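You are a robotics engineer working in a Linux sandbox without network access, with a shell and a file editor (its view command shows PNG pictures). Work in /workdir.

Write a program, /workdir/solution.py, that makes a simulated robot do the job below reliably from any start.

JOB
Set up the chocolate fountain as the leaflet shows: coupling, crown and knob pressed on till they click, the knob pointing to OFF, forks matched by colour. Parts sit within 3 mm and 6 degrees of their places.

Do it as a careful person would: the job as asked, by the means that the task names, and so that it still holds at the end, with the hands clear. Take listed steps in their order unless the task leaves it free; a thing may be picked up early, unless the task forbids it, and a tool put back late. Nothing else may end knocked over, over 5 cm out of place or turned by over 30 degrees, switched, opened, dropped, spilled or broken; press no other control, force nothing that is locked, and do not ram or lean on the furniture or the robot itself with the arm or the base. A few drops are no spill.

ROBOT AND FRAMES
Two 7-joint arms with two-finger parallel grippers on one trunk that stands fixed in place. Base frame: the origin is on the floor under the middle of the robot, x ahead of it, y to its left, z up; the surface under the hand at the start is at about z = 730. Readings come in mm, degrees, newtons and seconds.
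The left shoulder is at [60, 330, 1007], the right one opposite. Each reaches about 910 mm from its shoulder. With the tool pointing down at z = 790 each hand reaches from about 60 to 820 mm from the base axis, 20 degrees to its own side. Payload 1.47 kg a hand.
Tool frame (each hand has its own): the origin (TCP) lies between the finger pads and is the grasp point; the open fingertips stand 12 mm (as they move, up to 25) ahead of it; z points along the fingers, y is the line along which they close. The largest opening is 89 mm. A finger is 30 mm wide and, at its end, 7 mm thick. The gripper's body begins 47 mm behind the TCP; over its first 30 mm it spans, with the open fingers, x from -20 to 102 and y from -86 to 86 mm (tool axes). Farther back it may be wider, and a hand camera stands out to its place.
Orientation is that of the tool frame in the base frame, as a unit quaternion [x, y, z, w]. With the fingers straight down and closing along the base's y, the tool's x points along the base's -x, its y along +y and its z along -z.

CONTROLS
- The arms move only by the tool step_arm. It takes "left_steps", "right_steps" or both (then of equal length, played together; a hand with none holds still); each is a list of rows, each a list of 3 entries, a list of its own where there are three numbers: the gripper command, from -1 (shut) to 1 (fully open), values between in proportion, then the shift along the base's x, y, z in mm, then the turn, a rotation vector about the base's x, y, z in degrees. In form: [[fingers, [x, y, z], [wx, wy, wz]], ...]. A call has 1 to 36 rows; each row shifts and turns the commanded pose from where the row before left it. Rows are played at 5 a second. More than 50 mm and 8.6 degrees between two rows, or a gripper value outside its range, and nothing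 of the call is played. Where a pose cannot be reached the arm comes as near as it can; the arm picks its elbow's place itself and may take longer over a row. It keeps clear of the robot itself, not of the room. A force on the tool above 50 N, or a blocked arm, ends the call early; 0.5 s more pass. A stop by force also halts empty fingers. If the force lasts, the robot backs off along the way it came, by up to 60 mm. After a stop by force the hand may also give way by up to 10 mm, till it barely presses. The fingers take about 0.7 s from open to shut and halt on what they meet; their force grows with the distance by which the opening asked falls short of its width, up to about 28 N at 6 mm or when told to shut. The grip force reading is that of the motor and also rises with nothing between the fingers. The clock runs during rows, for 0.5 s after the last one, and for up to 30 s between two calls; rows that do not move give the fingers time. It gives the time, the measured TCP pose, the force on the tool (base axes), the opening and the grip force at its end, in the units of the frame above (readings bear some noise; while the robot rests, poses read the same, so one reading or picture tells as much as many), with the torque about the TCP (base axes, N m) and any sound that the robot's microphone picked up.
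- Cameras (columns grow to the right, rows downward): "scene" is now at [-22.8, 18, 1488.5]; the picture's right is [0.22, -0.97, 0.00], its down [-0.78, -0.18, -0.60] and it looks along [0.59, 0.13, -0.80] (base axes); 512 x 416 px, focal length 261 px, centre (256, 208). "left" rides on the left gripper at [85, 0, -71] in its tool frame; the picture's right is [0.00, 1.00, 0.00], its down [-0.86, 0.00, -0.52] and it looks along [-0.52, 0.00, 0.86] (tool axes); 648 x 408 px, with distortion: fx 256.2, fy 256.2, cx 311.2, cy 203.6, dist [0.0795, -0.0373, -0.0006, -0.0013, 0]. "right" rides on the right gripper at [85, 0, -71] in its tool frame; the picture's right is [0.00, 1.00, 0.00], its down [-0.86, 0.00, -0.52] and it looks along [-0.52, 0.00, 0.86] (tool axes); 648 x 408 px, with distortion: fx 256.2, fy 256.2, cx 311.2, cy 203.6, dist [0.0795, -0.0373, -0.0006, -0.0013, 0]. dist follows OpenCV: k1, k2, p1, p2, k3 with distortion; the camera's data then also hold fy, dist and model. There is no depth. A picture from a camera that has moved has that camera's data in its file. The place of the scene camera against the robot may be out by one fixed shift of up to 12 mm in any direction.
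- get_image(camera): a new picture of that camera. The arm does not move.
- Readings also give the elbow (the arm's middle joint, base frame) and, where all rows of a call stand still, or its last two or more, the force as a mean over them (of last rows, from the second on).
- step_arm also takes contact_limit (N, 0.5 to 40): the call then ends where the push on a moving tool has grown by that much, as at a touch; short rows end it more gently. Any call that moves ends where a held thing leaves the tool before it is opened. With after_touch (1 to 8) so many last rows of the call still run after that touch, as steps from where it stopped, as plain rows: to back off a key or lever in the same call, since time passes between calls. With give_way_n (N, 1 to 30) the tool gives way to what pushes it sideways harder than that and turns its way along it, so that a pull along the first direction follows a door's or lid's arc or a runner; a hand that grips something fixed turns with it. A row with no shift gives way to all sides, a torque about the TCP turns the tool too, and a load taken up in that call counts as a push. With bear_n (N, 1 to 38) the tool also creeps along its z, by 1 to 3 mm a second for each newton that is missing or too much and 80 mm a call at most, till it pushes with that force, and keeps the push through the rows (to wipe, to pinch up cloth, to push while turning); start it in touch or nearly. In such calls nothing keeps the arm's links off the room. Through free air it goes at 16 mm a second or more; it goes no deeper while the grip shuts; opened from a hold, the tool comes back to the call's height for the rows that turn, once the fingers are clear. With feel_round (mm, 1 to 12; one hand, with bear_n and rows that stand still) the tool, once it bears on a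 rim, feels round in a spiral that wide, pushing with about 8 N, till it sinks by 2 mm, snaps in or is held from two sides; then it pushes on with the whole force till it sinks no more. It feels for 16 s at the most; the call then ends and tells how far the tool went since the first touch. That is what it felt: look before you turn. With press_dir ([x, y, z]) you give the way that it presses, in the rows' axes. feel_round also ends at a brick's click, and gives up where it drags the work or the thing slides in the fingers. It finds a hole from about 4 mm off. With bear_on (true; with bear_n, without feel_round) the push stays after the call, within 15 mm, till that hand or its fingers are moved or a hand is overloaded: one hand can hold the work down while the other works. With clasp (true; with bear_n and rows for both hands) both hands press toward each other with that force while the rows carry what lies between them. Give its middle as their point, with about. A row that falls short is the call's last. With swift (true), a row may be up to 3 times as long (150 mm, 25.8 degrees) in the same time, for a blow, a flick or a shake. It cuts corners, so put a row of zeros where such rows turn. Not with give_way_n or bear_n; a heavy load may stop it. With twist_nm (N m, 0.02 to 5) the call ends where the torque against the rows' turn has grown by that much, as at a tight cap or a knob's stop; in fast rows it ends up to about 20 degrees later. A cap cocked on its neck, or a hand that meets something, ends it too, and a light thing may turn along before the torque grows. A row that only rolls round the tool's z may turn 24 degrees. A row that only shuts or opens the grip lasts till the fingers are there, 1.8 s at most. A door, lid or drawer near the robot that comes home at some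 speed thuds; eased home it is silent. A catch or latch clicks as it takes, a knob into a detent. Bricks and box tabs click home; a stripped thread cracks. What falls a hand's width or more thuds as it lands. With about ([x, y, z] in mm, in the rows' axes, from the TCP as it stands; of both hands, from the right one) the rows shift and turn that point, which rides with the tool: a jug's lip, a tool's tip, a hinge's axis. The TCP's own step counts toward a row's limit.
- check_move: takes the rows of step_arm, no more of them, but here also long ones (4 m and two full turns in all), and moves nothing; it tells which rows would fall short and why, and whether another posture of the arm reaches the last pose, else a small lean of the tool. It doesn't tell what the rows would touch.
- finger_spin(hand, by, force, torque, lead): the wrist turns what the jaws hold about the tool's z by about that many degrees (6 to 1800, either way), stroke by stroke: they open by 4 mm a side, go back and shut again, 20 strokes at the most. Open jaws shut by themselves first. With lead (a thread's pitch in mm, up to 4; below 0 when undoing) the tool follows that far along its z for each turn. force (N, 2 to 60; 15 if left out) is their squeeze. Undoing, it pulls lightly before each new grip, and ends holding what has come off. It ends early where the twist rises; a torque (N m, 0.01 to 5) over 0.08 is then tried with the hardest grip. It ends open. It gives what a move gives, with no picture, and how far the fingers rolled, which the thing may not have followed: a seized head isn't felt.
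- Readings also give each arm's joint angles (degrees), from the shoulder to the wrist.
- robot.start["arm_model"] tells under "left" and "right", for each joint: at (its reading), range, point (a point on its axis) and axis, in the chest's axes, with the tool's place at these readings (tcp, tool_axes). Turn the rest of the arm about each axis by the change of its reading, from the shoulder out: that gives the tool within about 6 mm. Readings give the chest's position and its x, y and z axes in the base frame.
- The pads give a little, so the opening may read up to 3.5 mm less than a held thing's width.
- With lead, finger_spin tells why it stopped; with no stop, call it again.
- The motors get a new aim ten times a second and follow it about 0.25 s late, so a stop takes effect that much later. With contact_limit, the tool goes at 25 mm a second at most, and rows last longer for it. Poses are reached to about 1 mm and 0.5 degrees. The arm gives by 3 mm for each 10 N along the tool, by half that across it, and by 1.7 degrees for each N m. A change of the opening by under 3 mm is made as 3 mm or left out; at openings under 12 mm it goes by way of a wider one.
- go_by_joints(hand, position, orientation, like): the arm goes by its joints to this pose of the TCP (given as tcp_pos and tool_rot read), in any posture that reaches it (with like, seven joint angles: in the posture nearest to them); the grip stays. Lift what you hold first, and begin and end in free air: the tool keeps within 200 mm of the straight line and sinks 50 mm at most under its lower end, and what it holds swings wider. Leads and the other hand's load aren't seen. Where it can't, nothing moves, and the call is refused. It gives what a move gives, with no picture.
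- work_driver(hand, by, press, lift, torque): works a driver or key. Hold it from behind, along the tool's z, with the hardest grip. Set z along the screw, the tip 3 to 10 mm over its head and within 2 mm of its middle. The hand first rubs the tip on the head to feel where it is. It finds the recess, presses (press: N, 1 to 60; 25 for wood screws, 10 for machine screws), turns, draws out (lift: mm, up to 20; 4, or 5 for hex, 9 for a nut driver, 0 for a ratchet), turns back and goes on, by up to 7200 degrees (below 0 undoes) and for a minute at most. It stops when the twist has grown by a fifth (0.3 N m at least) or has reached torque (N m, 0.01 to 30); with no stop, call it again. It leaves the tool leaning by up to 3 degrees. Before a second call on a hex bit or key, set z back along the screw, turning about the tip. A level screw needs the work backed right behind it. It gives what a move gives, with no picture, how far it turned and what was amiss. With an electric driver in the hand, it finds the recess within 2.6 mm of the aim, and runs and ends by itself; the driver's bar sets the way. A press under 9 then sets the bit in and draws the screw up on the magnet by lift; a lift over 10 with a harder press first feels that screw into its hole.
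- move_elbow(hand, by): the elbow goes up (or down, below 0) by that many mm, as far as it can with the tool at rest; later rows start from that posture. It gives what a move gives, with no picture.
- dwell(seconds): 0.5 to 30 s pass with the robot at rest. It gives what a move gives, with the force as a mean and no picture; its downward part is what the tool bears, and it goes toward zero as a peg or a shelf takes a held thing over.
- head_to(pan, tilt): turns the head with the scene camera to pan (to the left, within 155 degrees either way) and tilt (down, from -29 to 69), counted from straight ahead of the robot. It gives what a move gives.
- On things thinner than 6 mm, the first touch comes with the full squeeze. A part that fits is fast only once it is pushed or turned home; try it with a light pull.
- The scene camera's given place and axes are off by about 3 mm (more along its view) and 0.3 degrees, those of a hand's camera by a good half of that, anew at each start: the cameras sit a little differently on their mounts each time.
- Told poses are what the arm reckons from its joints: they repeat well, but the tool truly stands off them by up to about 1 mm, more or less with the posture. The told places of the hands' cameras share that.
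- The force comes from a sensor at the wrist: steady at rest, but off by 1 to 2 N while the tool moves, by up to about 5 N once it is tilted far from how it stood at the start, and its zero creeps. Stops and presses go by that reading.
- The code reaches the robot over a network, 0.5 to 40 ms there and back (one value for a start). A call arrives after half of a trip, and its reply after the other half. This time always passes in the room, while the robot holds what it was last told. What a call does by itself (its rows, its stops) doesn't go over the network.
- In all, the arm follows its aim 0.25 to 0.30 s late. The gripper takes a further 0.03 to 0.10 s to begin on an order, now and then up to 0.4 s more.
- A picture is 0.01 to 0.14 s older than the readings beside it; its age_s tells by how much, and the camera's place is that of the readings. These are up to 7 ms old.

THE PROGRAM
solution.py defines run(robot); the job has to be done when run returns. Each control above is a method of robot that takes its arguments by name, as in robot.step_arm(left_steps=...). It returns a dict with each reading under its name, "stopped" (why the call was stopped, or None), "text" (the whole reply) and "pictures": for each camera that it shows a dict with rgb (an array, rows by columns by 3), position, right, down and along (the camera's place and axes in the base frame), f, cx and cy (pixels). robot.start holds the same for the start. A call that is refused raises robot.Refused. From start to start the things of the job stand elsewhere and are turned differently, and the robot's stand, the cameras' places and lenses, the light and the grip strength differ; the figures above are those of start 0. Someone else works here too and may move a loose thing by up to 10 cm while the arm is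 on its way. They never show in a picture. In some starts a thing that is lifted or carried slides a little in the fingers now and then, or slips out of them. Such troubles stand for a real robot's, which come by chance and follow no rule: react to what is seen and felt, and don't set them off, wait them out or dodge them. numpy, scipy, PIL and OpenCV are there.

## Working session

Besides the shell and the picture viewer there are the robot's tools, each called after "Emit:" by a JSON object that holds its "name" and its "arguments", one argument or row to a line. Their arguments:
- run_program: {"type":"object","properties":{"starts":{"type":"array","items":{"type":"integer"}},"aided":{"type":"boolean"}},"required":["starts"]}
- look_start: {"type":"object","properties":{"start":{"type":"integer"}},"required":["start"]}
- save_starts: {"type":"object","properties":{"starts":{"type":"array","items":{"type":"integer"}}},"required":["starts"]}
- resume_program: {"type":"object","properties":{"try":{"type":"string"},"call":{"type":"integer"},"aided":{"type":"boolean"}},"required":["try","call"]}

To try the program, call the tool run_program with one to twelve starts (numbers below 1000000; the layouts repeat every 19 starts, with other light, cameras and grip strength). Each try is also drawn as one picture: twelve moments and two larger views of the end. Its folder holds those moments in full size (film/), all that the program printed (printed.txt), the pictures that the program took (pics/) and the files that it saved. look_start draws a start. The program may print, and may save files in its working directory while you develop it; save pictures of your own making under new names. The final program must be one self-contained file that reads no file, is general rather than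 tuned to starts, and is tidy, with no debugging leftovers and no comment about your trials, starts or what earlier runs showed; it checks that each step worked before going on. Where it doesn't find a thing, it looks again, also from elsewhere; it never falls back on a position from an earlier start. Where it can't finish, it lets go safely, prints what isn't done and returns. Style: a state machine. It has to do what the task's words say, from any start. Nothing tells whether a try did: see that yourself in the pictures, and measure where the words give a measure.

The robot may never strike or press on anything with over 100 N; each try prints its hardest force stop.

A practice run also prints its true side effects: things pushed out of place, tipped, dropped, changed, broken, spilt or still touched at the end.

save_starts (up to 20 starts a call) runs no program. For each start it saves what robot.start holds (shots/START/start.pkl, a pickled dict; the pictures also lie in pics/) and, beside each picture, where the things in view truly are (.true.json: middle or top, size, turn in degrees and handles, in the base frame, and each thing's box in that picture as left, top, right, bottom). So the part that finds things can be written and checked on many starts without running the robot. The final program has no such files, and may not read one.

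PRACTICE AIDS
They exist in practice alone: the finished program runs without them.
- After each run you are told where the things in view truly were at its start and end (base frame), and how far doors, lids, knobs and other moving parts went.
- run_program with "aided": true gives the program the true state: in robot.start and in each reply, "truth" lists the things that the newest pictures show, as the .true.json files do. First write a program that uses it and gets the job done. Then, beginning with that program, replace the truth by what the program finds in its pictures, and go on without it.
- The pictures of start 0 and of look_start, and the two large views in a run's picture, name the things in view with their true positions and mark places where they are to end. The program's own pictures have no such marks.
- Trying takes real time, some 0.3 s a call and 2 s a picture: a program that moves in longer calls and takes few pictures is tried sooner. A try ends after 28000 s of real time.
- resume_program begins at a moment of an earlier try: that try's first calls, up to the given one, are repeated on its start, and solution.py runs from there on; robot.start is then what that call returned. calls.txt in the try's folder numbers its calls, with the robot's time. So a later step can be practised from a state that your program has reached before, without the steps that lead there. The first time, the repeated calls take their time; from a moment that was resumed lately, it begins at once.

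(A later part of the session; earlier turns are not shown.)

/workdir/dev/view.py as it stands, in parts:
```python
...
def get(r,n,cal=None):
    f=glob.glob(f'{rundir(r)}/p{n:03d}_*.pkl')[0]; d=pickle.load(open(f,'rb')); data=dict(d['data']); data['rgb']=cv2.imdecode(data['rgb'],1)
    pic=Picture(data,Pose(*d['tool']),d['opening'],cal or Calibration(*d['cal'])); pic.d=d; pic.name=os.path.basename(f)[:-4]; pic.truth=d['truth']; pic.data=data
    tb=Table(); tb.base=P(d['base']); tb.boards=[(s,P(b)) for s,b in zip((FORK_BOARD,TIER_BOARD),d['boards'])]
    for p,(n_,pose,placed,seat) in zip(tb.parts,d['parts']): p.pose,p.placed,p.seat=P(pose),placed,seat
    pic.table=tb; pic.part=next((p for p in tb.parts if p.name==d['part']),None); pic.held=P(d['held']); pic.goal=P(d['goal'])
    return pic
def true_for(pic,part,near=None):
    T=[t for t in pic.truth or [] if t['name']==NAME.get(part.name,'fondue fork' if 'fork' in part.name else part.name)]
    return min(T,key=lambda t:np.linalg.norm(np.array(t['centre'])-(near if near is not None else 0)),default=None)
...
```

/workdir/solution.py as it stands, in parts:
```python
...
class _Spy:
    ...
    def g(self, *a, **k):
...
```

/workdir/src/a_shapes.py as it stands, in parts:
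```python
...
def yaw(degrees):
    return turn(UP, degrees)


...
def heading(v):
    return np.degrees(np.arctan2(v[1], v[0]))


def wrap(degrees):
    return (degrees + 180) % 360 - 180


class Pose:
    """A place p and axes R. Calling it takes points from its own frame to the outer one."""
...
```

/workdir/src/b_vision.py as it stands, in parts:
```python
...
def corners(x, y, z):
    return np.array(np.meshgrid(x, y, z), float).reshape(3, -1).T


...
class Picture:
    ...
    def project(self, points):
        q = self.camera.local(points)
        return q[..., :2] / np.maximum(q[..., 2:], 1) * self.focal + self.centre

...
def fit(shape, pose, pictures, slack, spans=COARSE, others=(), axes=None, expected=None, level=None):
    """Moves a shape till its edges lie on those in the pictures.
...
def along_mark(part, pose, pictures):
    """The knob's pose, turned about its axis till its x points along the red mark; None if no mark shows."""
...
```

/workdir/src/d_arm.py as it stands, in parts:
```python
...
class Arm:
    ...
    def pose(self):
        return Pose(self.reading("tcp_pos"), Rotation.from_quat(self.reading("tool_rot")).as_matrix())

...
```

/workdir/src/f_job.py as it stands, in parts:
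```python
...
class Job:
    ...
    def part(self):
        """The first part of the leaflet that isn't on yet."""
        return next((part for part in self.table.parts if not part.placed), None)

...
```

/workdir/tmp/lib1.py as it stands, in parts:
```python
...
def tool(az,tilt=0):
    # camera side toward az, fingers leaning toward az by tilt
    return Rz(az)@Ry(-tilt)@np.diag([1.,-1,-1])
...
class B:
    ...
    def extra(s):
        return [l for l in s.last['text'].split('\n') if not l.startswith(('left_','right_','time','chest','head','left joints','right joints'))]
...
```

Emit:
{"name": "run_program", "arguments": {
  "starts": [0,1,2],
  "aided": true
}}

```text
start 0: the program ran to its end; ended at 164 s after 81 calls; force stops 0; side effects: none; picture: runs/009_start0/film.png
truly, at the start (base frame, mm): fountain base middle [556.0, 160.0, 766.0], turned -95.0 degrees; fountain basin middle [562.0, 440.0, 759.0], turned -90.0 degrees; fountain auger middle [550.0, -240.0, 796.0], turned -90.0 degrees; fountain tower middle [671.0, -303.0, 793.0], turned -28.0 degrees; large tier middle [635.0, -90.0, 753.0], turned -90.0 degrees; middle tier middle [502.0, -80.0, 753.0], turned -90.0 degrees; small tier middle [399.0, -293.0, 749.0], turned -69.0 degrees; cup of raspberries middle [425.0, 610.0, 758.0], turned -101.0 degrees; cup of marshmallows middle [373.0, 352.0, 756.0], turned -120.0 degrees; fondue fork middle [679.0, 442.0, 801.0], turned -90.0 degrees; fondue fork middle [679.0, 554.0, 801.0], turned -90.0 degrees; fondue fork middle [679.0, 386.0, 801.0], turned -90.0 degrees; fondue fork middle [679.0, 498.0, 801.0], turned -90.0 degrees; drive coupling middle [357.0, -70.0, 740.0], turned 91.0 degrees; fountain crown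 middle [518.0, -183.0, 749.0], turned -161.0 degrees; control knob middle [439.0, -167.0, 749.0], turned 81.0 degrees
truly, at the end (base frame, mm): fountain base middle [556.0, 160.0, 766.0], turned -95.0 degrees; fountain basin middle [562.0, 440.0, 759.0], turned -90.0 degrees; fountain auger middle [550.0, -240.0, 796.0], turned -90.0 degrees; fountain tower middle [671.0, -303.0, 793.0], turned -28.0 degrees; large tier middle [635.0, -90.0, 753.0], turned -90.0 degrees; middle tier middle [502.0, -80.0, 753.0], turned -90.0 degrees; small tier middle [399.0, -293.0, 749.0], turned -69.0 degrees; cup of raspberries middle [425.0, 610.0, 758.0], turned -101.0 degrees; cup of marshmallows middle [373.0, 352.0, 756.0], turned -120.0 degrees; fondue fork middle [679.0, 442.0, 801.0], turned -90.0 degrees; fondue fork middle [679.0, 554.0, 801.0], turned -90.0 degrees; fondue fork middle [679.0, 386.0, 801.0], turned -90.0 degrees; fondue fork middle [679.0, 498.0, 801.0], turned -90.0 degrees; drive coupling middle [579.0, 158.0, 815.0], turned 159.0 degrees; fountain crown middle [518.0, -183.0, 749.0], turned -161.0 degrees; control knob middle [486.0, 166.0, 759.0], turned -99.0 degrees
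al 159s]
   #40 86s step l {'contact_limit': 6} p[ 438.7 -168.6  772.7] F[0.2 0.  0.5] o40.5 j[7, 60, 55, 89, -34, 51, -67] 
   [ 439.3 -168.   749. ] t0.5 err[ 0.3 -1.   0. ] tt0 open 28.4 held [-8.6  0.  22. ] [ 19.5   0.  -53.9]
CARRY knob [#42 p15 89s real 170s]
   aim held [-9.   0.  21.9] [ 20.1   0.  -53.6] [464.5 134.4 790.6] t0.7 err[ 1.5  0.4 -0.4] tt1 base[580.1 158.2 731.4] -5.2 err[1.6 0.2]
   aim held [-9.  -0.  21.8] [ 20.3  -0.  -53.6] [487.8 166.  783.3] t0.2 err[ 0.8 -0.   0.3] tt1 base[579.8 157.9 731.2] -5.2 err[ 1.4 -0.1]
SEAT knob [#47 p17 99s real 190s]
   #49 103s step l {'contact_limit': 5} p[487.9 166.6 784.1] F[-0.3  0.7  1.8] o28.4 j[25, 15, 1, 134, -40, 32, 110] ['stopped in row 10 (left hand): TOUCH']
   left -0.6
   #50 104s step l {'contact_limit': 12} p[487.9 166.5 784.1] F[-0.4  0.5  2.2] o28.4 j[25, 15, 1, 134, -40, 32, 110] ['stopped in row 6 (left hand): TOUCH']
   #51 107s step l {'contact_limit': 20} p[487.8 167.  782.5] F[0.4 0.3 1.8] o28.4 j[25, 15, 1, 134, -40, 32, 109] ['heard: snap', 'stopped in row 8 (left hand): TOUCH']
CHECK knob [#53 p17 109s real 205s]
   goal [487.2 165.8 761.1] t0.0 err[ 1.2 -0.2  2.1] tt0 clicked True [([750.0, 768.0], -99.0)]
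FIND coupling [#55 p18 113s real 210s]
   match coupling 0.51
   [357.8 -71.4 740.5] t89.9 err[ 0.8 -1.4  0.5] tt90 plan left c9.2 lean55 az-164>-20 short5.7
PICK coupling [#59 p20 119s real 220s]
   #63 129s step l {'contact_limit': 6} p[350.7 -71.7 759.5] F[ 0.5 -0.2  1. ] o32.8 j[21, 37, 48, 122, -79, 61, -42] 
   [357.9 -70.5 740.3] t89.5 err[ 0.9 -0.5  0.3] tt90 open 20.9 held [ 5.   0.  20.3] [ 46.9  -0.  -32.9]
CARRY coupling [#65 p21 132s real 234s]
   aim held [ 5.   0.1 20.4] [ 47.1   0.  -32.6] [546.3 169.6 836.9] t0.3 err[ 1.3 -0.4 -0.1] tt0 base[579.8 157.  731.3] -5.3 err[ 1.4 -0.9]
   aim held [ 5.  -0.  20.4] [ 47.3   0.1 -32.3] [579.6 156.6 829.2] t0.6 err[ 1.6 -0.4  0.2] tt0 base[580.  157.1 731.2] -5.2 err[ 1.6 -0.8]
SEAT coupling [#69 p23 140s real 251s]
   #71 144s step l {'contact_limit': 5} p[561.7 164.4 821.5] F[ 1.1 -1.1  1.6] o20.9 j[-51, 35, 64, 136, -164, 29, 133] ['stopped in row 6 (left hand): TOUCH']
   left 8.9
coupling: it caught on the way down
FIND coupling [#74 p23 148s real 260s]
   match coupling 0.00
coupling: it isn't where it was
Not done: coupling, basin, auger, tower, large tier, middle tier, small tier, crown, raspberries, marshmallows, green fork, blue fork, yellow fork, red fork
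END robot 164s real 281s calls 81 pics 25

start 1: the program ran to its end; ended at 686 s after 361 calls; force stops 0; side effects: none; picture: runs/009_start1/film.png
truly, at the start (base frame, mm): fountain base middle [506.0, 111.0, 766.0], turned -84.0 degrees; fountain basin middle [562.0, 390.0, 759.0], turned -90.0 degrees; fountain auger middle [550.0, -290.0, 796.0], turned -90.0 degrees; fountain tower middle [713.0, -356.0, 793.0], turned 96.0 degrees; large tier middle [635.0, -140.0, 753.0], turned -90.0 degrees; middle tier middle [502.0, -130.0, 753.0], turned -90.0 degrees; small tier middle [426.0, -258.0, 753.0], turned -19.0 degrees; cup of raspberries middle [427.0, 515.0, 761.0], turned 14.0 degrees; cup of marshmallows middle [655.0, 567.0, 756.0], turned -98.0 degrees; fondue fork middle [679.0, 392.0, 801.0], turned -90.0 degrees; fondue fork middle [679.0, 504.0, 801.0], turned -90.0 degrees; fondue fork middle [679.0, 336.0, 801.0], turned -90.0 degrees; fondue fork middle [679.0, 448.0, 801.0], turned -90.0 degrees; drive coupling middle [358.0, -33.0, 740.0], turned -114.0 degrees; fountain crown middle [538.0, -215.0, 749.0], turned -90.0 degrees; control knob middle [357.0, -158.0, 739.0], turned 164.0 degrees
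truly, at the end (base frame, mm): fountain base middle [506.0, 111.0, 766.0], turned -84.0 degrees; fountain basin middle [530.0, 114.0, 809.0], turned -83.0 degrees; fountain tower middle [529.0, 115.0, 857.0], turned 102.0 degrees; large tier middle [529.0, 114.0, 840.0], turned -84.0 degrees; middle tier middle [530.0, 115.0, 868.0], turned -84.0 degrees; small tier middle [529.0, 114.0, 896.0], turned -12.0 degrees; cup of raspberries middle [455.0, 220.0, 760.0], turned -10.0 degrees; cup of marshmallows middle [479.0, -6.0, 760.0], turned -61.0 degrees; fondue fork middle [528.0, 244.0, 810.0], turned -83.0 degrees; fondue fork middle [566.0, 214.0, 810.0], turned -99.0 degrees; fondue fork middle [587.0, 23.0, 811.0], turned -85.0 degrees; fondue fork middle [557.0, -15.0, 811.0], turned -99.0 degrees; fountain crown middle [529.0, 115.0, 921.0], turned -84.0 degrees; control knob middle [436.0, 104.0, 759.0], turned -90.0 degrees; basin board middle [550.0, 420.0, 755.0], turned -90.0 degrees
act_limit': 5} p[551.7 -13.4 853.8] F[0.3 0.4 0.7] o12.3 j[-81, -46, 115, 116, 56, 28, -6] ['stopped in row 31 (left hand): TOUCH']
   left -0.1
CHECK blue fork [#317 p89 613s real 1032s]
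   goal [556.  -13.6 811. ] t0.2 err[-1.   1.4 -0. ] tt3 clicked False []
FIND yellow fork [#319 p90 615s real 1036s]
   match yellow fork 0.62
   [679.3 504.7 800.9] t2.9 err[ 0.3  0.7 -0.1] tt3 plan left c0.4 lean30 az-0>-9 short0.0
PICK yellow fork [#323 p92 622s real 1045s]
   #327 628s step l {'contact_limit': 6} p[675.7 504.1 848.4] F[ 0.   0.4 -0.3] o23.5 j[-155, -37, 134, 109, 80, 29, -75] 
   [679.5 504.4 801.1] t3.4 err[0.5 0.4 0.1] tt3 open 12.3 held [-23.1   0.   42.2] [ 28.7  -0.1 -49.6]
CARRY yellow fork [#329 p93 632s real 1058s]
   aim held [-23.1  -0.2  42.3] [ 29.    0.  -49.4] [537.9 220.4 884.2] t0.6 err[0.9 0.4 0.2] tt1 base[530.  114.9 731.1] 6.5 err[1.6 1.3]
   aim held [-24.1  -0.1  41.6] [ 30.    0.2 -48.8] [567.  215.4 876.4] t1.2 err[0.  0.4 0.4] tt1 base[529.3 114.8 730.3] 6.6 err[1.  1.2]
SEAT yellow fork [#333 p95 638s real 1072s]
   #335 646s step l {'contact_limit': 5} p[567.4 216.3 858.8] F[-0.2  0.5  0.2] o12.3 j[-105, -17, 126, 137, 63, 6, -45] ['stopped in row 31 (left hand): TOUCH']
   left -0.5
CHECK yellow fork [#337 p95 648s real 1092s]
   goal [568.8 215.5 811.5] t0.2 err[2.8 1.5 1.5] tt4 clicked False []
FIND red fork [#339 p96 650s real 1095s]
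   match red fork 0.64
   [679.5 392.9 800.5] t3.2 err[ 0.5  0.9 -0.5] tt3 plan left c0.4 lean30 az2>9 short0.0
PICK red fork [#343 p98 654s real 1103s]
   #347 661s step l {'contact_limit': 6} p[672.5 392.2 844.3] F[-0.4  0.7 -0.4] o24.4 j[-147, -31, 143, 116, 72, 14, -60] 
   [679.1 392.7 800.7] t3.5 err[ 0.1  0.7 -0.3] tt3 open 12.3 held [-18.3   0.   39.9] [ 28.6  -0.1 -49.7]
CARRY red fork [#349 p99 664s real 1117s]
   aim held [-18.1  -0.1  40. ] [ 29.    0.1 -49.4] [496.7 240.2 884.4] t0.4 err[0.7 0.2 0.4] tt1 base[529.4 114.8 730.6] 6.4 err[1.1 1.2]
   aim held [-18.9  -0.3  39.5] [ 30.1   0.3 -48.7] [525.9 245.2 876.5] t1.2 err[-0.1  0.2  0.5] tt0 base[529.5 114.8 730.3] 6.6 err[1.2 1.2]
SEAT red fork [#353 p101 670s real 1129s]
   #355 678s step l {'contact_limit': 5} p[522.4 243.8 854.6] F[-0.8  0.1  0.7] o12.3 j[-80, -19, 102, 149, 43, 0, -7] ['stopped in row 31 (left hand): TOUCH']
   left -0.3
CHECK red fork [#357 p101 680s real 1157s]
   goal [527.  244.4 811.1] t0.3 err[-1.   0.4  1.1] tt0 clicked False []
The fountain is set up.
END robot 686s real 1165s calls 361 pics 102

start 2: the program ran to its end; ended at 178 s after 84 calls; force stops 0; side effects: none; picture: runs/009_start2/film.png
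truly, at the start (base frame, mm): fountain base middle [620.0, 120.0, 766.0], turned -86.0 degrees; fountain basin middle [612.0, 390.0, 759.0], turned -90.0 degrees; fountain auger middle [591.0, -288.0, 796.0], turned -89.0 degrees; fountain tower middle [793.0, -305.0, 793.0], turned 36.0 degrees; large tier middle [675.0, -137.0, 753.0], turned -89.0 degrees; middle tier middle [542.0, -129.0, 753.0], turned -89.0 degrees; small tier middle [428.0, -327.0, 749.0], turned -160.0 degrees; cup of raspberries middle [551.0, 582.0, 751.0], turned 27.0 degrees; cup of marshmallows middle [431.0, 313.0, 758.0], turned -163.0 degrees; fondue fork middle [729.0, 392.0, 801.0], turned -90.0 degrees; fondue fork middle [729.0, 336.0, 801.0], turned -90.0 degrees; fondue fork middle [729.0, 448.0, 801.0], turned -90.0 degrees; drive coupling middle [442.0, 24.0, 740.0], turned -78.0 degrees; fountain crown middle [578.0, -213.0, 749.0], turned -89.0 degrees; control knob middle [419.0, -178.0, 739.0], turned 104.0 degrees; tier board middle [590.0, -193.0, 741.0], turned -89.0 degrees
truly, at the end (base frame, mm): fountain base middle [620.0, 120.0, 766.0], turned -86.0 degrees; fountain basin middle [612.0, 390.0, 759.0], turned -90.0 degrees; fountain auger middle [591.0, -288.0, 796.0], turned -89.0 degrees; fountain tower middle [793.0, -305.0, 793.0], turned 36.0 degrees; large tier middle [675.0, -137.0, 753.0], turned -89.0 degrees; middle tier middle [542.0, -129.0, 753.0], turned -89.0 degrees; small tier middle [428.0, -327.0, 749.0], turned -160.0 degrees; cup of raspberries middle [551.0, 582.0, 751.0], turned 27.0 degrees; cup of marshmallows middle [431.0, 313.0, 758.0], turned -163.0 degrees; fondue fork middle [729.0, 336.0, 801.0], turned -90.0 degrees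; drive coupling middle [643.0, 122.0, 815.0], turned 151.0 degrees; fountain crown middle [578.0, -213.0, 749.0], turned -89.0 degrees; control knob middle [550.0, 115.0, 759.0], turned -83.0 degrees; basin board middle [600.0, 420.0, 755.0], turned -90.0 degrees
265s]
   #40 84s step r {'contact_limit': 6} p[ 422.2 -182.2  767.2] F[0.1 0.2 0.2] o40.4 j[-8, 10, 31, 146, -35, 26, 104] 
   [ 418.8 -179.   738.4] t0.2 err[-0.2 -1.  -0.6] tt0 open 28.8 held [-9.8  0.  27.7] [ 10.2  -0.  -56.4]
CARRY knob [#42 p15 87s real 280s]
   aim held [-9.4 -0.1 27.9] [ 10.7   0.  -56.3] [571.8  82.2 818.3] t0.4 err[-1.2  0.2 -1.7] tt1 base[640.8 121.2 728.5] 4.0 err[-1.7 -0.3]
   aim held [-9.7  0.  28.1] [ 11.2   0.  -56.2] [547.6 115.1 779.9] t0.5 err[-1.4  0.1 -2.1] tt1 base[640.8 121.8 728.6] 4.3 err[-1.6  0.1]
SEAT knob [#46 p17 97s real 296s]
   #48 100s step r {'contact_limit': 5} p[546.6 118.3 788.1] F[-0.2  0.1  0.3] o28.8 j[10, 59, 46, 75, -32, 59, -69] ['stopped in row 10 (right hand): TOUCH']
   left -0.0
   #49 103s step r {'contact_limit': 12} p[546.5 118.4 788.1] F[-0.5 -0.4  1. ] o28.8 j[10, 59, 46, 75, -32, 59, -68] ['stopped in row 9 (right hand): TOUCH']
   #50 106s step r {'contact_limit': 20} p[546.5 118.5 786.9] F[ 1.   1.4 -0.1] o28.8 j[10, 59, 46, 75, -32, 59, -68] ['heard: snap', 'stopped in row 12 (right hand): TOUCH']
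CHECK knob [#52 p17 108s real 312s]
   goal [549.7 113.6 758.6] t0.1 err[-0.3 -1.4 -0.4] tt0 clicked True [([750.0, 768.0], -83.0)]
FIND coupling [#54 p18 112s real 318s]
   match coupling 0.62
   [441.2  24.1 740.7] t90.8 err[-0.8  0.1  0.7] tt90 plan left c8.8 lean70 az24>-26 short3.3
PICK coupling [#60 p20 127s real 335s]
   #64 135s step l {'contact_limit': 6} p[447.2  26.8 758.1] F[ 0.3 -0.8  1.3] o32.8 j[-7, 39, 42, 112, -12, 49, 64] 
   [441.3  24.5 739.7] t90.2 err[-0.7  0.5 -0.3] tt90 open 20.8 held [ 0.1 -0.  20. ] [ 53.9   0.  -19.3]
CARRY coupling [#66 p21 138s real 349s]
   aim held [ 0.1 -0.2 19.9] [ 53.7   0.  -19.9] [610.5 135.7 834.8] t0.6 err[-0.5 -0.3 -0.2] tt1 base[641.7 120.7 730.2] 3.9 err[-0.7 -0.9]
   aim held [-0.1 -0.1 19.6] [ 53.6   0.  -20.3] [640.6 121.1 828.1] t0.7 err[-0.4 -0.9  0.1] tt0 base[641.4 120.8 730.3] 4.0 err[-1.  -0.7]
SEAT coupling [#70 p23 145s real 364s]
   #72 149s step l {'contact_limit': 5} p[625.3 128.6 820.3] F[ 1.  -0.1  2.5] o20.8 j[-60, 83, 72, 126, -176, 37, 94] ['stopped in row 7 (left hand): TOUCH']
   left 9.1
coupling: it caught on the way down
FIND coupling [#75 p23 152s real 372s]
   match coupling 0.00
coupling: it isn't where it was
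Not done: coupling, basin, auger, tower, large tier, middle tier, small tier, crown, raspberries, marshmallows, green fork, blue fork, yellow fork, red fork
END robot 178s real 403s calls 84 pics 25
```

```bash
cd /workdir; grep -v "^FIND\|^PICK\|^CARRY\|^SEAT\|^CHECK" runs/009_start1/printed.txt | sed -n 2,112p | cut -c1-200 | sed 's/ j\[[^]]*\]//; s/stopped in row//; s/contact_limit/cl/' | grep -v "'cl': 6} p.*[0-9] $"
```

```text
   base[529.7 115.2 729.8] 6.4 err[1.4 1.7] [array([551.3, 422.1]), array([ 550.9, -194.2])] [Calibration(shift=array([-0.2, -1.6,  3. ]), warmth=np.float32(0.6402478)), Calibration(shift=array([-1.5,
   knob [ 358 -157  739] t0; coupling [359 -32 740] t89; basin [562 392 760] t0; auger [ 551 -290  796] t0; tower [ 714 -356  793] t0; large tier [ 636 -140  753] t0; middle tier [ 503 -130  753] t0; 
   match knob 0.57
   [ 358.4 -157.5  738.5] t0.0 err[ 1.4  0.5 -0.5] tt0 plan left c2.2 lean20 az-105>6 short0.0
   [ 358.  -158.1  738.2] t0.5 err[ 1.  -0.1 -0.8] tt0 open 28.8 held [-8.9 -0.  22.1] [ 19.7   0.  -53.8]
   aim held [-8.9 -0.1 22.2] [ 20.4   0.  -53.5] [398.7 100.  789.9] t0.9 err[ 0.7 -0.  -0.1] tt0 base[529.3 114.9 730.6] 6.4 err[1.  1.4]
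   aim held [-8.9 -0.1 22.3] [ 20.8   0.1 -53.4] [436.4 105.2 782.5] t0.4 err[ 0.4  0.2 -0.5] tt1 base[529.1 115.  730.8] 6.5 err[0.7 1.4]
   #48 97s step l {'cl': 5} p[437.  104.1 783.9] F[ 0.6 -0.2  1. ] o28.8 [' 10 (left hand): TOUCH']
   left -0.9
   #49 99s step l {'cl': 12} p[437.1 104.1 783.8] F[-0.3  0.4  2.8] o28.8 [' 7 (left hand): TOUCH']
   #50 103s step l {'cl': 20} p[438.1 104.  779.1] F[ 3.  -1.1 -0.7] o28.8 ['heard: snap', ' 11 (left hand): TOUCH']
   goal [437.4 104.4 760.6] t0.2 err[1.4 0.4 1.6] tt0 clicked True [([750.0, 768.0], -90.0)]
   match coupling 0.45
   [359.3 -32.1 740.7] t89.3 err[1.3 0.9 0.7] tt90 plan right c8.7 lean70 az-18>36 short3.3
   [358.1 -32.3 740.8] t88.8 err[0.1 0.7 0.8] tt90 open 20.7 held [ 0.2  0.  19.8] [ 53.8  -0.  -19.6]
   aim held [ 0.4 -0.1 20.1] [ 53.9   0.  -19.4] [501.5  94.1 836.6] t0.3 err[ 1.5  0.1 -0.4] tt2 base[529.8 113.  731.2] 6.3 err[ 1.4 -0.5]
   aim held [ 0.4 -0.3 20.1] [ 54.    0.1 -19.3] [529.3 113.  829.2] t0.2 err[ 1.3 -0.  -0.8] tt1 base[528.8 113.2 730.9] 6.3 err[ 0.4 -0.3]
   #72 147s step r {'cl': 5} p[514.8 102.  819. ] F[1.2 0.6 0.7] o20.7 [' 8 (right hand): TOUCH']
   left 7.9
PRESS coupling [#74 p23 149s real 274s]
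   #77 160s step r {'cl': 12} p[530.1 113.2 847.5] F[0.4 0.1 2.1] o0.0 [' 21 (right hand): TOUCH']
   #78 163s step r {'cl': 20} p[530.6 114.5 842.6] F[ 0.  -3.2 17.9] o0.0 ['heard: snap']
   goal [529.8 113.3 804.9] t0.1 err[ 0.8 -0.7  0.9] tt1 clicked True [([790.0, 818.0], -146.0)]
   match basin 0.71
   [562.2 391.3 760.2] t0.0 err[0.2 1.3 1.2] tt0 plan left c2.2 lean10 az-30>-24 short0.0
   [562.6 390.6 759.9] t0.2 err[0.6 0.6 0.9] tt0 open 58.5 held [-7.5  0.  10.3] [ 10.   -0.2 -56.4]
   aim held [-8.  -0.2 10. ] [ 10.4   0.  -56.4] [434.7 155.5 858. ] t0.5 err[0.7 0.5 0. ] tt0 base[529.4 115.1 729.9] 6.4 err[1.  1.5]
   aim held [-7.9 -0.2 10.1] [ 10.3   0.1 -56.4] [529.8 114.6 849.3] t0.4 err[0.8 0.6 0.3] tt1 base[529.9 114.5 729.8] 6.4 err[1.5 1. ]
   #100 203s step l {'cl': 5} p[535.2 111.5 821.3] F[ 0.  -0.5  0. ] o58.5 [' 18 (left hand): TOUCH']
   left 0.7
   goal [529.5 114.9 809.8] t0.2 err[0.5 0.9 0.8] tt0 clicked False [([790.0, 829.0], -83.0)]
   match auger 0.59
   [ 550.9 -290.7  796.2] t0.0 err[ 0.9 -0.7  0.2] tt0 plan right c0.4 lean30 az15>21 short0.0
   [ 550.7 -290.7  796.6] t0.4 err[ 0.7 -0.7  0.6] tt0 open 21.6 held [-12.4   0.   25.9] [ 28.7   0.1 -49.6]
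   aim held [-12.7  -0.   25.7] [ 28.4   0.1 -49.7] [495.2 101.7 894.3] t0.4 err[ 0.2 -0.3  0.3] tt1 base[529.9 113.4 730.8] 6.3 err[ 1.5 -0.1]
   aim held [-12.6   0.   25.7] [ 28.4  -0.1 -49.8] [530.2 112.8 887.5] t0.3 err[ 0.2 -0.2  0.5] tt1 base[529.8 113.2 730.8] 6.3 err[ 1.5 -0.2]
   #122 245s step r {'cl': 5} p[527.7 112.5 889.1] F[-0.3 -0.2  0.6] o21.6 [' 12 (right hand): TOUCH']
   left -0.3
   goal [529.5 113.4 861. ] t0.2 err[ 1.5 -0.6  1. ] tt0 clicked False [([804.0, 916.0], -83.0)]
   match tower 0.52
   [ 713.5 -356.9  792.3] t0.0 err[ 0.5 -0.9 -0.7] tt0 plan right c0.6 lean30 az15>21 short0.0
   [ 713.5 -357.1  792.2] t0.2 err[ 0.5 -1.1 -0.8] tt0 open 37.2 held [-21.4  -0.   38.9] [ 28.6   0.  -49.6]
   aim held [-21.4  -0.1  38.8] [ 28.4   0.2 -49.8] [ 483.6   95.7 1000. ] t0.6 err[ 0.6 -0.3 -0. ] tt0 base[530.1 113.9 730.8] 6.3 err[1.7 0.4]
   aim held [-21.2   0.   38.9] [ 28.4   0.1 -49.8] [530.3 112.9 990.7] t0.4 err[ 1.3 -0.1 -0.3] tt0 base[530.3 114.  730.7] 6.3 err[2.  0.5]
   #142 286s step r {'cl': 5} p[529.7 113.5 958.1] F[-0.3  0.1 -1.2] o37.2 
   #143 292s step r {'cl': 5} p[529.9 114.3 901.6] F[-0.4  0.2  0.1] o37.2 [' 30 (right hand): TOUCH']
   left -0.4
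   goal [529.3 114.1 857.9] t0.2 err[ 0.3 -0.9  0.9] tt0 clicked False [([795.0, 920.0], 102.0)]
   match large tier 0.64
   [ 635.6 -140.7  753.2] t0.0 err[ 0.6 -0.7  0.2] tt0 plan right c4.6 lean52 az30>36 short0.0
   [ 635.7 -140.7  753.7] t0.1 err[ 0.7 -0.7  0.7] tt0 open 51.5 held [-18.4  -0.   24.6] [ 45.1  -0.  -35.4]
   aim held [-18.1   0.1  24.9] [ 45.2  -0.  -35.2] [463.6  66.2 953.6] t0.1 err[ 0.6 -0.8  0.6] tt0 base[529.6 113.3 730.6] 6.4 err[ 1.2 -0.2]
   aim held [-18.    0.1  24.8] [ 45.1  -0.  -35.3] [529.7 113.1 945.7] t0.5 err[ 0.7  0.1 -0.3] tt1 base[529.4 113.9 730. ] 6.3 err[1.1 0.4]
   #163 330s step r {'cl': 5} p[522.5 108.1 895.2] F[-0.2  0.4 -0.6] o51.5 
   #164 333s step r {'cl': 5} p[522.5 108.5 870.4] F[-0.9 -0.1  0.2] o51.5 [' 16 (right hand): TOUCH']
   left 1.9
   goal [530.1 113.4 839.8] t0.1 err[ 1.1 -0.6 -0.2] tt0 clicked False [([827.0, 853.0], -84.0)]
   match middle tier 0.66
   [ 502.9 -129.4  753.1] t0.0 err[0.9 0.6 0.1] tt0 plan left c3.3 lean10 az-45>-39 short0.0
   [ 502.5 -130.1  753. ] t0.5 err[ 0.5 -0.1  0. ] tt0 open 46.5 held [-11.2   0.   28.3] [  9.9  -0.1 -56.4]
   aim held [-11.5  -0.1  28. ] [ 10.5  -0.1 -56.3] [472.9 159.5 953.5] t0.3 err[-0.1  0.5 -0.5] tt1 base[530.  115.7 730.4] 6.5 err[1.6 2.2]
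   aim held [-11.   -0.1  28. ] [ 10.3  -0.  -56.4] [530.3 114.8 945.1] t0.3 err[ 0.3 -0.2  0.1] tt1 base[529.8 114.8 730.4] 6.5 err[1.5 1.3]
   #186 380s step l {'cl': 5} p[534.6 111.1 899.5] F[ 0.1  0.1 -0.4] o46.5 
   #187 381s step l {'cl': 5} p[534.9 110.9 898. ] F[ 0.1 -0.2  0.2] o46.5 [' 2 (left hand): TOUCH']
   left 0.1
   goal [529.5 114.4 869. ] t0.2 err[-0.5 -0.6  1. ] tt0 clicked False [([855.0, 881.0], -84.0)]
   match small tier 0.58
   [ 426.8 -257.4  753. ] t0.0 err[0.8 0.6 0. ] tt0 plan left c2.9 lean20 az-75>-69 short0.0
   [ 426.4 -258.1  753.3] t0.4 err[ 0.4 -0.1  0.3] tt0 open 39.5 held [-12.8  -0.   28.8] [ 19.5  -0.2 -53.9]
   aim held [-12.2  -0.3  28.9] [ 19.9  -0.1 -53.7] [506.2 172.  954.3] t0.7 err[0.2 0.  0.3] tt0 base[530.3 115.  730.4] 6.3 err[1.9 1.5]
   aim held [-12.1  -0.2  28.8] [ 20.3   0.1 -53.6] [531.  114.4 945.3] t0.7 err[0.  0.4 0.3] tt1 base[529.8 114.8 730.1] 6.5 err[1.5 1.2]
   #207 417s step l {'cl': 5} p[529.8 112.8 928.3] F[-0.1  0.2  0.5] o39.5 [' 23 (left hand): TOUCH']
   left -0.0
   goal [529.6 114.9 897.3] t0.2 err[0.6 0.9 1.3] tt0 clicked False [([883.0, 909.0], -12.0)]
   match crown 0.52
   [ 538.5 -215.4  749.8] t0.0 err[ 0.5 -0.4  0.8] tt0 plan right c1.5 lean30 az30>36 short0.0
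   [ 538.7 -215.9  749.3] t0.2 err[ 0.7 -0.9  0.3] tt0 open 44.8 held [-10.    0.   19.9] [ 28.7   0.3 -49.6]
   aim held [-10.4   0.   19.5] [ 29.9   0.3 -48.9] [491.1  85.7 948.6] t1.2 err[ 0.1 -0.3 -0.4] tt0 base[530.3 113.5 730.6] 6.2 err[ 1.9 -0. ]
   aim held [-10.3   0.2  19.5] [ 30.2   0.2 -48.7] [530.5 113.2 941.4] t0.5 err[ 0.5 -0.8  0.4] tt2 base[530.2 113.6 731. ] 6.2 err[1.9 0.2]
   #229 457s step r {'cl': 5} p[528.7 113.3 944.6] F[-0.8 -0.6  1.7] o44.8 [' 10 (right hand): TOUCH']
   left 2.1
   #230 460s step r {'cl': 12} p[528.7 113.3 943. ] F[-0.7 -0.5  0.9] o44.8 ['heard: snap', ' 11 (right hand): TOUCH']
   goal [529.8 113.2 920.9] t0.2 err[ 0.8 -0.8 -0.1] tt0 clicked True [([912.0, 930.0], -84.0)]
   match raspberries 0.85
   [427.3 515.7 758.6] t0.0 err[ 0.3  0.7 -2.4] tt0 plan left c1.7 lean10 az15>-9 short0.0
   [427.8 515.4 758.9] t0.2 err[ 0.8  0.4 -2.1] tt0 open 54.9 held [-1.  0. 24.] [  9.9  -0.  -56.4]
   aim held [-0.7 -0.  24.2] [ 10.1  -0.1 -56.4] [403.9 227.1 789.8] t0.2 err[ 0.9  0.1 -3.2] tt0 base[529.9 114.4 730.9] 6.5 err[1.5 0.8]
   aim held [-1.  -0.  24.2] [ 10.   -0.1 -56.4] [456.  220.1 781.7] t0.3 err[ 1.   0.1 -3.3] tt0 base[529.6 114.4 729.9] 6.5 err[1.2 0.8]
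   #252 494s step l {'cl': 5} p[452.9 220.5 781.8] F[-0.7  0.2  2.6] o54.9 
   left -2.9
   goal [455.9 219.4 762. ] t0.2 err[ 0.9 -0.6  2. ] tt0 clicked False [([739.0, 782.0], -10.0)]
   match marshmallows 0.64
   [654.4 567.3 753.5] t13.7 err[-0.6  0.3 -2.5] tt15 plan left c1.6 lean30 az-23>5 short0.0
   [654.7 567.2 753.2] t13.9 err[-0.3  0.2 -2.8] tt15 open 54.9 held [-11.  -0.  23.] [ 28.8   0.1 -49.5]
   aim held [-11.1  -0.3  23. ] [ 28.5  -0.1 -49.7] [429.3  -9.8 788.7] t0.5 err[ 0.3  0.2 -3.3] tt1 base[528.7 114.9 730.7] 6.6 err[0.4 1.3]
   aim held [-11.2  -0.3  23. ] [ 28.6  -0.1 -49.6] [481.4  -4.  780.7] t0.3 err[ 0.4 -0.  -3.3] tt0 base[529.2 114.7 730.9] 6.4 err[0.8 1.2]
   #274 534s step l {'cl': 5} p[478.4  -5.7 783.1] F[-0.2  0.  -0.8] o54.9 
   left -3.4
   goal [481.5  -4.  761.1] t0.2 err[2.5 2.  1.1] tt0 clicked False [([739.0, 782.0], -61.0)]
   match green fork 0.57
```

View /workdir/runs/009_start1/film.png

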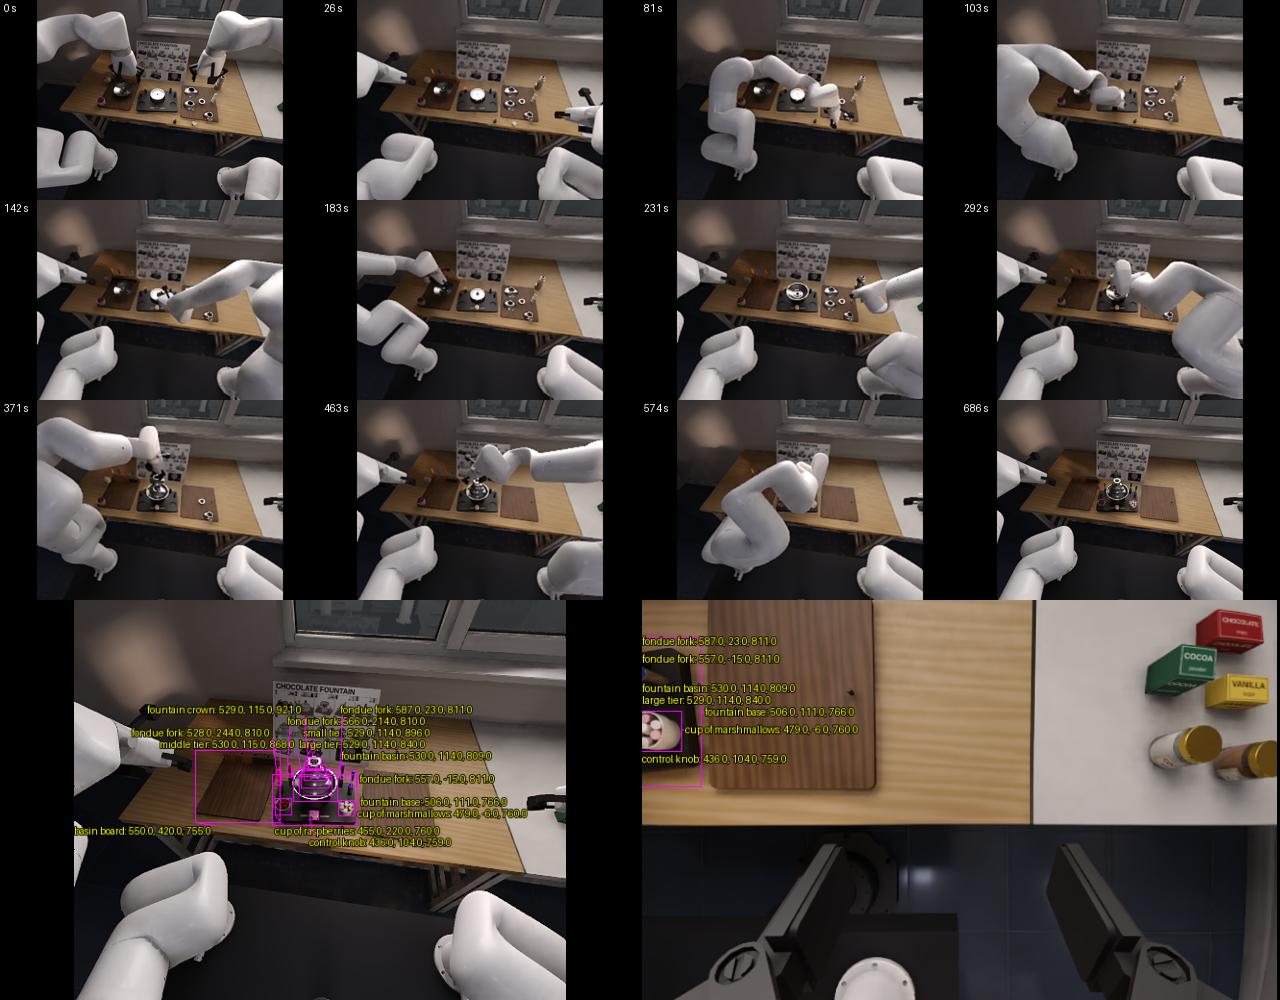

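```bash
cd /workdir; cat tmp/lib1.py > solution.py; cat >> solution.py <<'E'

def run(robot):
    b=B(robot); h='left'; b.g[h]=-1.; B.verbose=False
    for k in range(19):
        b.last=robot.step_arm(left_steps=[[-1,[0,0,-1.0],[0,0,0]],[-1,[0,0,0],[0,0,0]],[-1,[0,0,0],[0,0,0]]])
        t=''
        if k%3==0:
            r=robot.get_image(camera='left'); t=[(x['centre'],x['tilt'],x['yaw']) for x in r['truth'] if 'coupl' in x['name']]
        print(k,b.last['left_tcp_pos'],b.last['left_wrist_force'],b.last['left_ft_torque'],b.last['left_opening'],b.extra(),t)
E
sed -n 66,74p runs/009_start0/calls.txt; grep "#69\|#70\|#71" runs/009_start0/moves.txt | cut -c1-150
```

```text
66 138.8 s step_arm
67 138.8 s get_image
68 140.4 s step_arm
69 140.5 s get_image
70 142.3 s step_arm
71 144.1 s step_arm
72 145.2 s step_arm
73 146.4 s step_arm
74 147.5 s step_arm
   #70 142s step l  p[562.3 164.6 829.7] F[ 0.9 -0.4  1.6] o20.9 j[-52, 33, 65, 136, -162, 27, 134] 
   #71 144s step l {'contact_limit': 5} p[561.7 164.4 821.5] F[ 1.1 -1.1  1.6] o20.9 j[-51, 35, 64, 136, -164, 29, 133] ['stopped in row 6 (left hand)
```

Emit:
{"name": "resume_program", "arguments": {
  "try": "009_start0",
  "call": 70,
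  "aided": true
}}

```text
start 0: the program ran to its end; ended at 164 s after 26 calls; force stops 0; side effects: fo base is still touched; fo drive is still touched; picture: runs/010_start0/film.png
truly, at the start (base frame, mm): fountain base middle [556.0, 160.0, 766.0], turned -95.0 degrees; fountain basin middle [562.0, 440.0, 759.0], turned -90.0 degrees; fountain auger middle [550.0, -240.0, 796.0], turned -90.0 degrees; fountain tower middle [671.0, -303.0, 793.0], turned -28.0 degrees; large tier middle [635.0, -90.0, 753.0], turned -90.0 degrees; middle tier middle [502.0, -80.0, 753.0], turned -90.0 degrees; small tier middle [399.0, -293.0, 749.0], turned -69.0 degrees; cup of raspberries middle [425.0, 610.0, 758.0], turned -101.0 degrees; cup of marshmallows middle [373.0, 352.0, 756.0], turned -120.0 degrees; fondue fork middle [679.0, 442.0, 801.0], turned -90.0 degrees; fondue fork middle [679.0, 554.0, 801.0], turned -90.0 degrees; fondue fork middle [679.0, 386.0, 801.0], turned -90.0 degrees; fondue fork middle [679.0, 498.0, 801.0], turned -90.0 degrees; drive coupling middle [357.0, -70.0, 740.0], turned 91.0 degrees; fountain crown middle [518.0, -183.0, 749.0], turned -161.0 degrees; control knob middle [439.0, -167.0, 749.0], turned 81.0 degrees
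truly, at the end (base frame, mm): fountain base middle [556.0, 160.0, 766.0], turned -95.0 degrees; fountain basin middle [562.0, 440.0, 759.0], turned -90.0 degrees; fountain auger middle [550.0, -240.0, 796.0], turned -90.0 degrees; fountain tower middle [671.0, -303.0, 793.0], turned -28.0 degrees; large tier middle [635.0, -90.0, 753.0], turned -90.0 degrees; middle tier middle [502.0, -80.0, 753.0], turned -90.0 degrees; small tier middle [399.0, -293.0, 749.0], turned -69.0 degrees; cup of raspberries middle [425.0, 610.0, 758.0], turned -101.0 degrees; cup of marshmallows middle [373.0, 352.0, 756.0], turned -120.0 degrees; drive coupling middle [579.0, 158.0, 810.0], turned 159.0 degrees; fountain crown middle [518.0, -183.0, 749.0], turned -161.0 degrees; control knob middle [486.0, 166.0, 759.0], turned -99.0 degrees; fountain leaflet middle [822.0, 173.0, 863.0], turned -91.0 degrees; basin board middle [550.0, 470.0, 755.0], turned -90.0 degrees; tier board middle [550.0, -145.0, 741.0], turned -90.0 degrees; jar of coconut middle [455.0, -750.0, 763.0], turned -96.0 degrees
0 [562.1, 164.8, 828.6] [0.7, -0.3, 1.4] [0.08, 0.24, 0.03] 20.9 [] [([579.0, 158.0, 822.0], 0, 159.0)]
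1 [562.2, 164.6, 827.3] [0.9, -0.7, 1.4] [0.11, 0.26, 0.07] 20.9 [] 
2 [562.2, 164.9, 826.6] [0.8, -0.8, 1.5] [0.11, 0.26, 0.09] 20.9 [] 
3 [562.3, 164.6, 825.6] [0.7, -0.4, 1.7] [0.1, 0.28, 0.04] 20.9 [] [([580.0, 158.0, 818.0], 0, 159.0)]
4 [562.3, 164.8, 824.4] [0.6, -0.7, 1.4] [0.1, 0.24, 0.07] 20.9 [] 
5 [562.3, 164.6, 823.5] [0.8, -1.0, 1.4] [0.13, 0.25, 0.11] 20.9 [] 
6 [562.4, 164.8, 822.3] [0.6, -0.7, 1.4] [0.11, 0.23, 0.08] 20.9 [] [([579.0, 158.0, 815.0], 0, 159.0)]
7 [562.1, 164.7, 821.8] [-0.1, -1.1, 2.8] [0.09, 0.24, 0.05] 20.9 [] 
8 [561.9, 164.7, 821.7] [0.7, -2.8, 3.9] [0.0, 0.2, 0.0] 20.9 [] 
9 [561.9, 164.6, 820.4] [-0.5, -2.6, 5.1] [0.01, 0.24, -0.03] 20.9 [] [([579.0, 158.0, 814.0], 1, 159.0)]
10 [561.9, 164.6, 820.0] [-1.2, -2.7, 6.0] [0.02, 0.22, 0.02] 20.9 [] 
11 [561.7, 164.4, 819.7] [-1.2, -2.3, 6.5] [-0.02, 0.21, -0.03] 20.9 [] 
12 [561.8, 164.4, 818.8] [-1.9, -2.4, 7.9] [0.01, 0.22, 0.02] 20.9 [] [([579.0, 158.0, 812.0], 1, 159.0)]
13 [561.7, 164.3, 817.2] [-1.2, -2.8, 5.9] [0.03, 0.24, 0.01] 20.9 [] 
14 [561.7, 164.3, 817.1] [-1.7, -2.5, 7.6] [0.04, 0.24, 0.0] 20.9 [] 
15 [561.7, 164.3, 817.1] [-2.3, -2.2, 9.6] [0.06, 0.21, 0.03] 20.9 [] [([579.0, 158.0, 810.0], 0, 159.0)]
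16 [561.7, 164.3, 817.0] [-3.2, -1.8, 11.8] [0.08, 0.15, 0.05] 20.9 [] 
17 [561.6, 164.2, 816.9] [-4.0, -1.4, 14.5] [0.13, 0.17, 0.07] 20.9 [] 
18 [561.6, 164.2, 816.9] [-4.7, -0.8, 17.0] [0.12, 0.16, 0.05] 20.9 [] [([579.0, 158.0, 810.0], 0, 159.0)]
```

```bash
cd /workdir/dev; cat > t1.py <<'E'
from view import *
def bar(part,pose,pictures):
    flat=corners(np.arange(-13,13.1,.5),np.arange(-13,13.1,.5),[part.shape.height]); flat=flat[np.hypot(*flat[:,:2].T)<12.5]
    red=0
    for pic in pictures:
        px=pic.project(pose(flat)).astype(np.float32)[None]
        r,g,b=cv2.remap(pic.rgb,px[...,0],px[...,1],cv2.INTER_LINEAR)[0].T
        share=(r-g)/(r+10); red=red+share-np.median(share)
    w=np.maximum(red-.4*red.max(),0); c=w@flat[:,:2]/w.sum(); d=flat[:,:2]-c
    v=np.linalg.eigh(d.T*w@d)[1][:,1]; v*=np.sign(v@c)
    return pose@Pose(R=yaw(heading(v))),c@v,red.max()
for r in ('9_0','9_1','9_2'):
  for n in range(13,19):
    pic=get(r,n); part=pic.table.parts[0]; t=true_for(pic,part)
    g=pic.tool@pic.held if pic.held else part.pose
    p=fit(part.shape,g,[pic],(3,3,.5,.5,.5,.01))
    a=along_mark(part,p,[pic]); b,c,m=bar(part,p,[pic])
    tb=[x['yaw'] for x in pic.truth if x['name']=='fountain base']
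    print(r,pic.name,t['yaw'],'old %.1f new %.1f'%(wrap(heading(a.R[:,0])-t['yaw']-180),wrap(heading(b.R[:,0])-t['yaw']-180)),'c%.1f m%.2f'%(c,m),tb)
for n in range(78,103):
    pic=get('9_1',n)
    if 'check' in pic.name or n==102: print(pic.name,[(t['centre'],t['tilt'],t['yaw']) for t in pic.truth if t['name']=='fondue fork' and t['centre'][0]<650])
print(pic.data['right'].tolist())
E
python3 t1.py; python3 view.py 9_1 c 4 16 17 18 100 101 102 94 95
```

```text
9_0 p013_knob_find 81.0 old -0.9 new -0.4 c6.9 m0.53 [-95.0]
9_0 p014_knob_find 81.0 old -3.3 new -0.1 c7.3 m0.58 [-95.0]
9_0 p015_knob_pick 81.0 old 1.3 new 0.1 c6.7 m0.57 [-95.0]
9_0 p016_knob_carry -93.0 old 3.5 new 0.7 c6.6 m0.64 [-95.0]
9_0 p017_knob_carry -99.0 old 3.8 new 1.0 c6.6 m0.66 [-95.0]
9_0 p018_knob_check -99.0 old 2.0 new -0.0 c7.0 m0.57 [-95.0]
9_1 p013_knob_find 164.0 old 3.1 new 0.7 c6.9 m0.57 [-84.0]
9_1 p014_knob_find 164.0 old -0.9 new 0.2 c6.7 m0.63 [-84.0]
9_1 p015_knob_pick 164.0 old 4.6 new 0.3 c6.6 m0.66 [-84.0]
9_1 p016_knob_carry -84.0 old 5.0 new 0.3 c6.8 m0.71 [-84.0]
9_1 p017_knob_carry -89.0 old 5.6 new 0.1 c6.8 m0.71 [-84.0]
9_1 p018_knob_check -90.0 old 3.2 new 0.6 c6.7 m0.65 [-84.0]
9_2 p013_knob_find 104.0 old -2.8 new 1.2 c6.7 m0.46 [-86.0]
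9_2 p014_knob_find 104.0 old -3.9 new 0.2 c6.9 m0.44 [-86.0]
9_2 p015_knob_pick 104.0 old -2.9 new 0.3 c6.2 m0.68 [-86.0]
9_2 p016_knob_carry -82.0 old -2.6 new -0.0 c6.9 m0.47 [-86.0]
9_2 p017_knob_carry -84.0 old -2.2 new -0.1 c6.7 m0.46 [-86.0]
9_2 p018_knob_check -83.0 old -1.0 new 0.2 c6.8 m0.60 [-86.0]
p078_marshm_check []
p084_greenf_check [([587.0, 23.0, 811.0], 2, -85.0)]
p090_bluefo_check [([587.0, 23.0, 811.0], 2, -85.0), ([557.0, -15.0, 811.0], 3, -99.0)]
p096_yellow_check [([566.0, 214.0, 810.0], 4, -99.0), ([587.0, 23.0, 811.0], 2, -85.0), ([557.0, -15.0, 811.0], 3, -99.0)]
p102_redfor_check [([528.0, 244.0, 810.0], 0, -83.0), ([566.0, 214.0, 810.0], 4, -99.0), ([587.0, 23.0, 811.0], 2, -85.0), ([557.0, -15.0, 811.0], 3, -99.0)]
[-0.1787, -0.9839, -0.0037]
```

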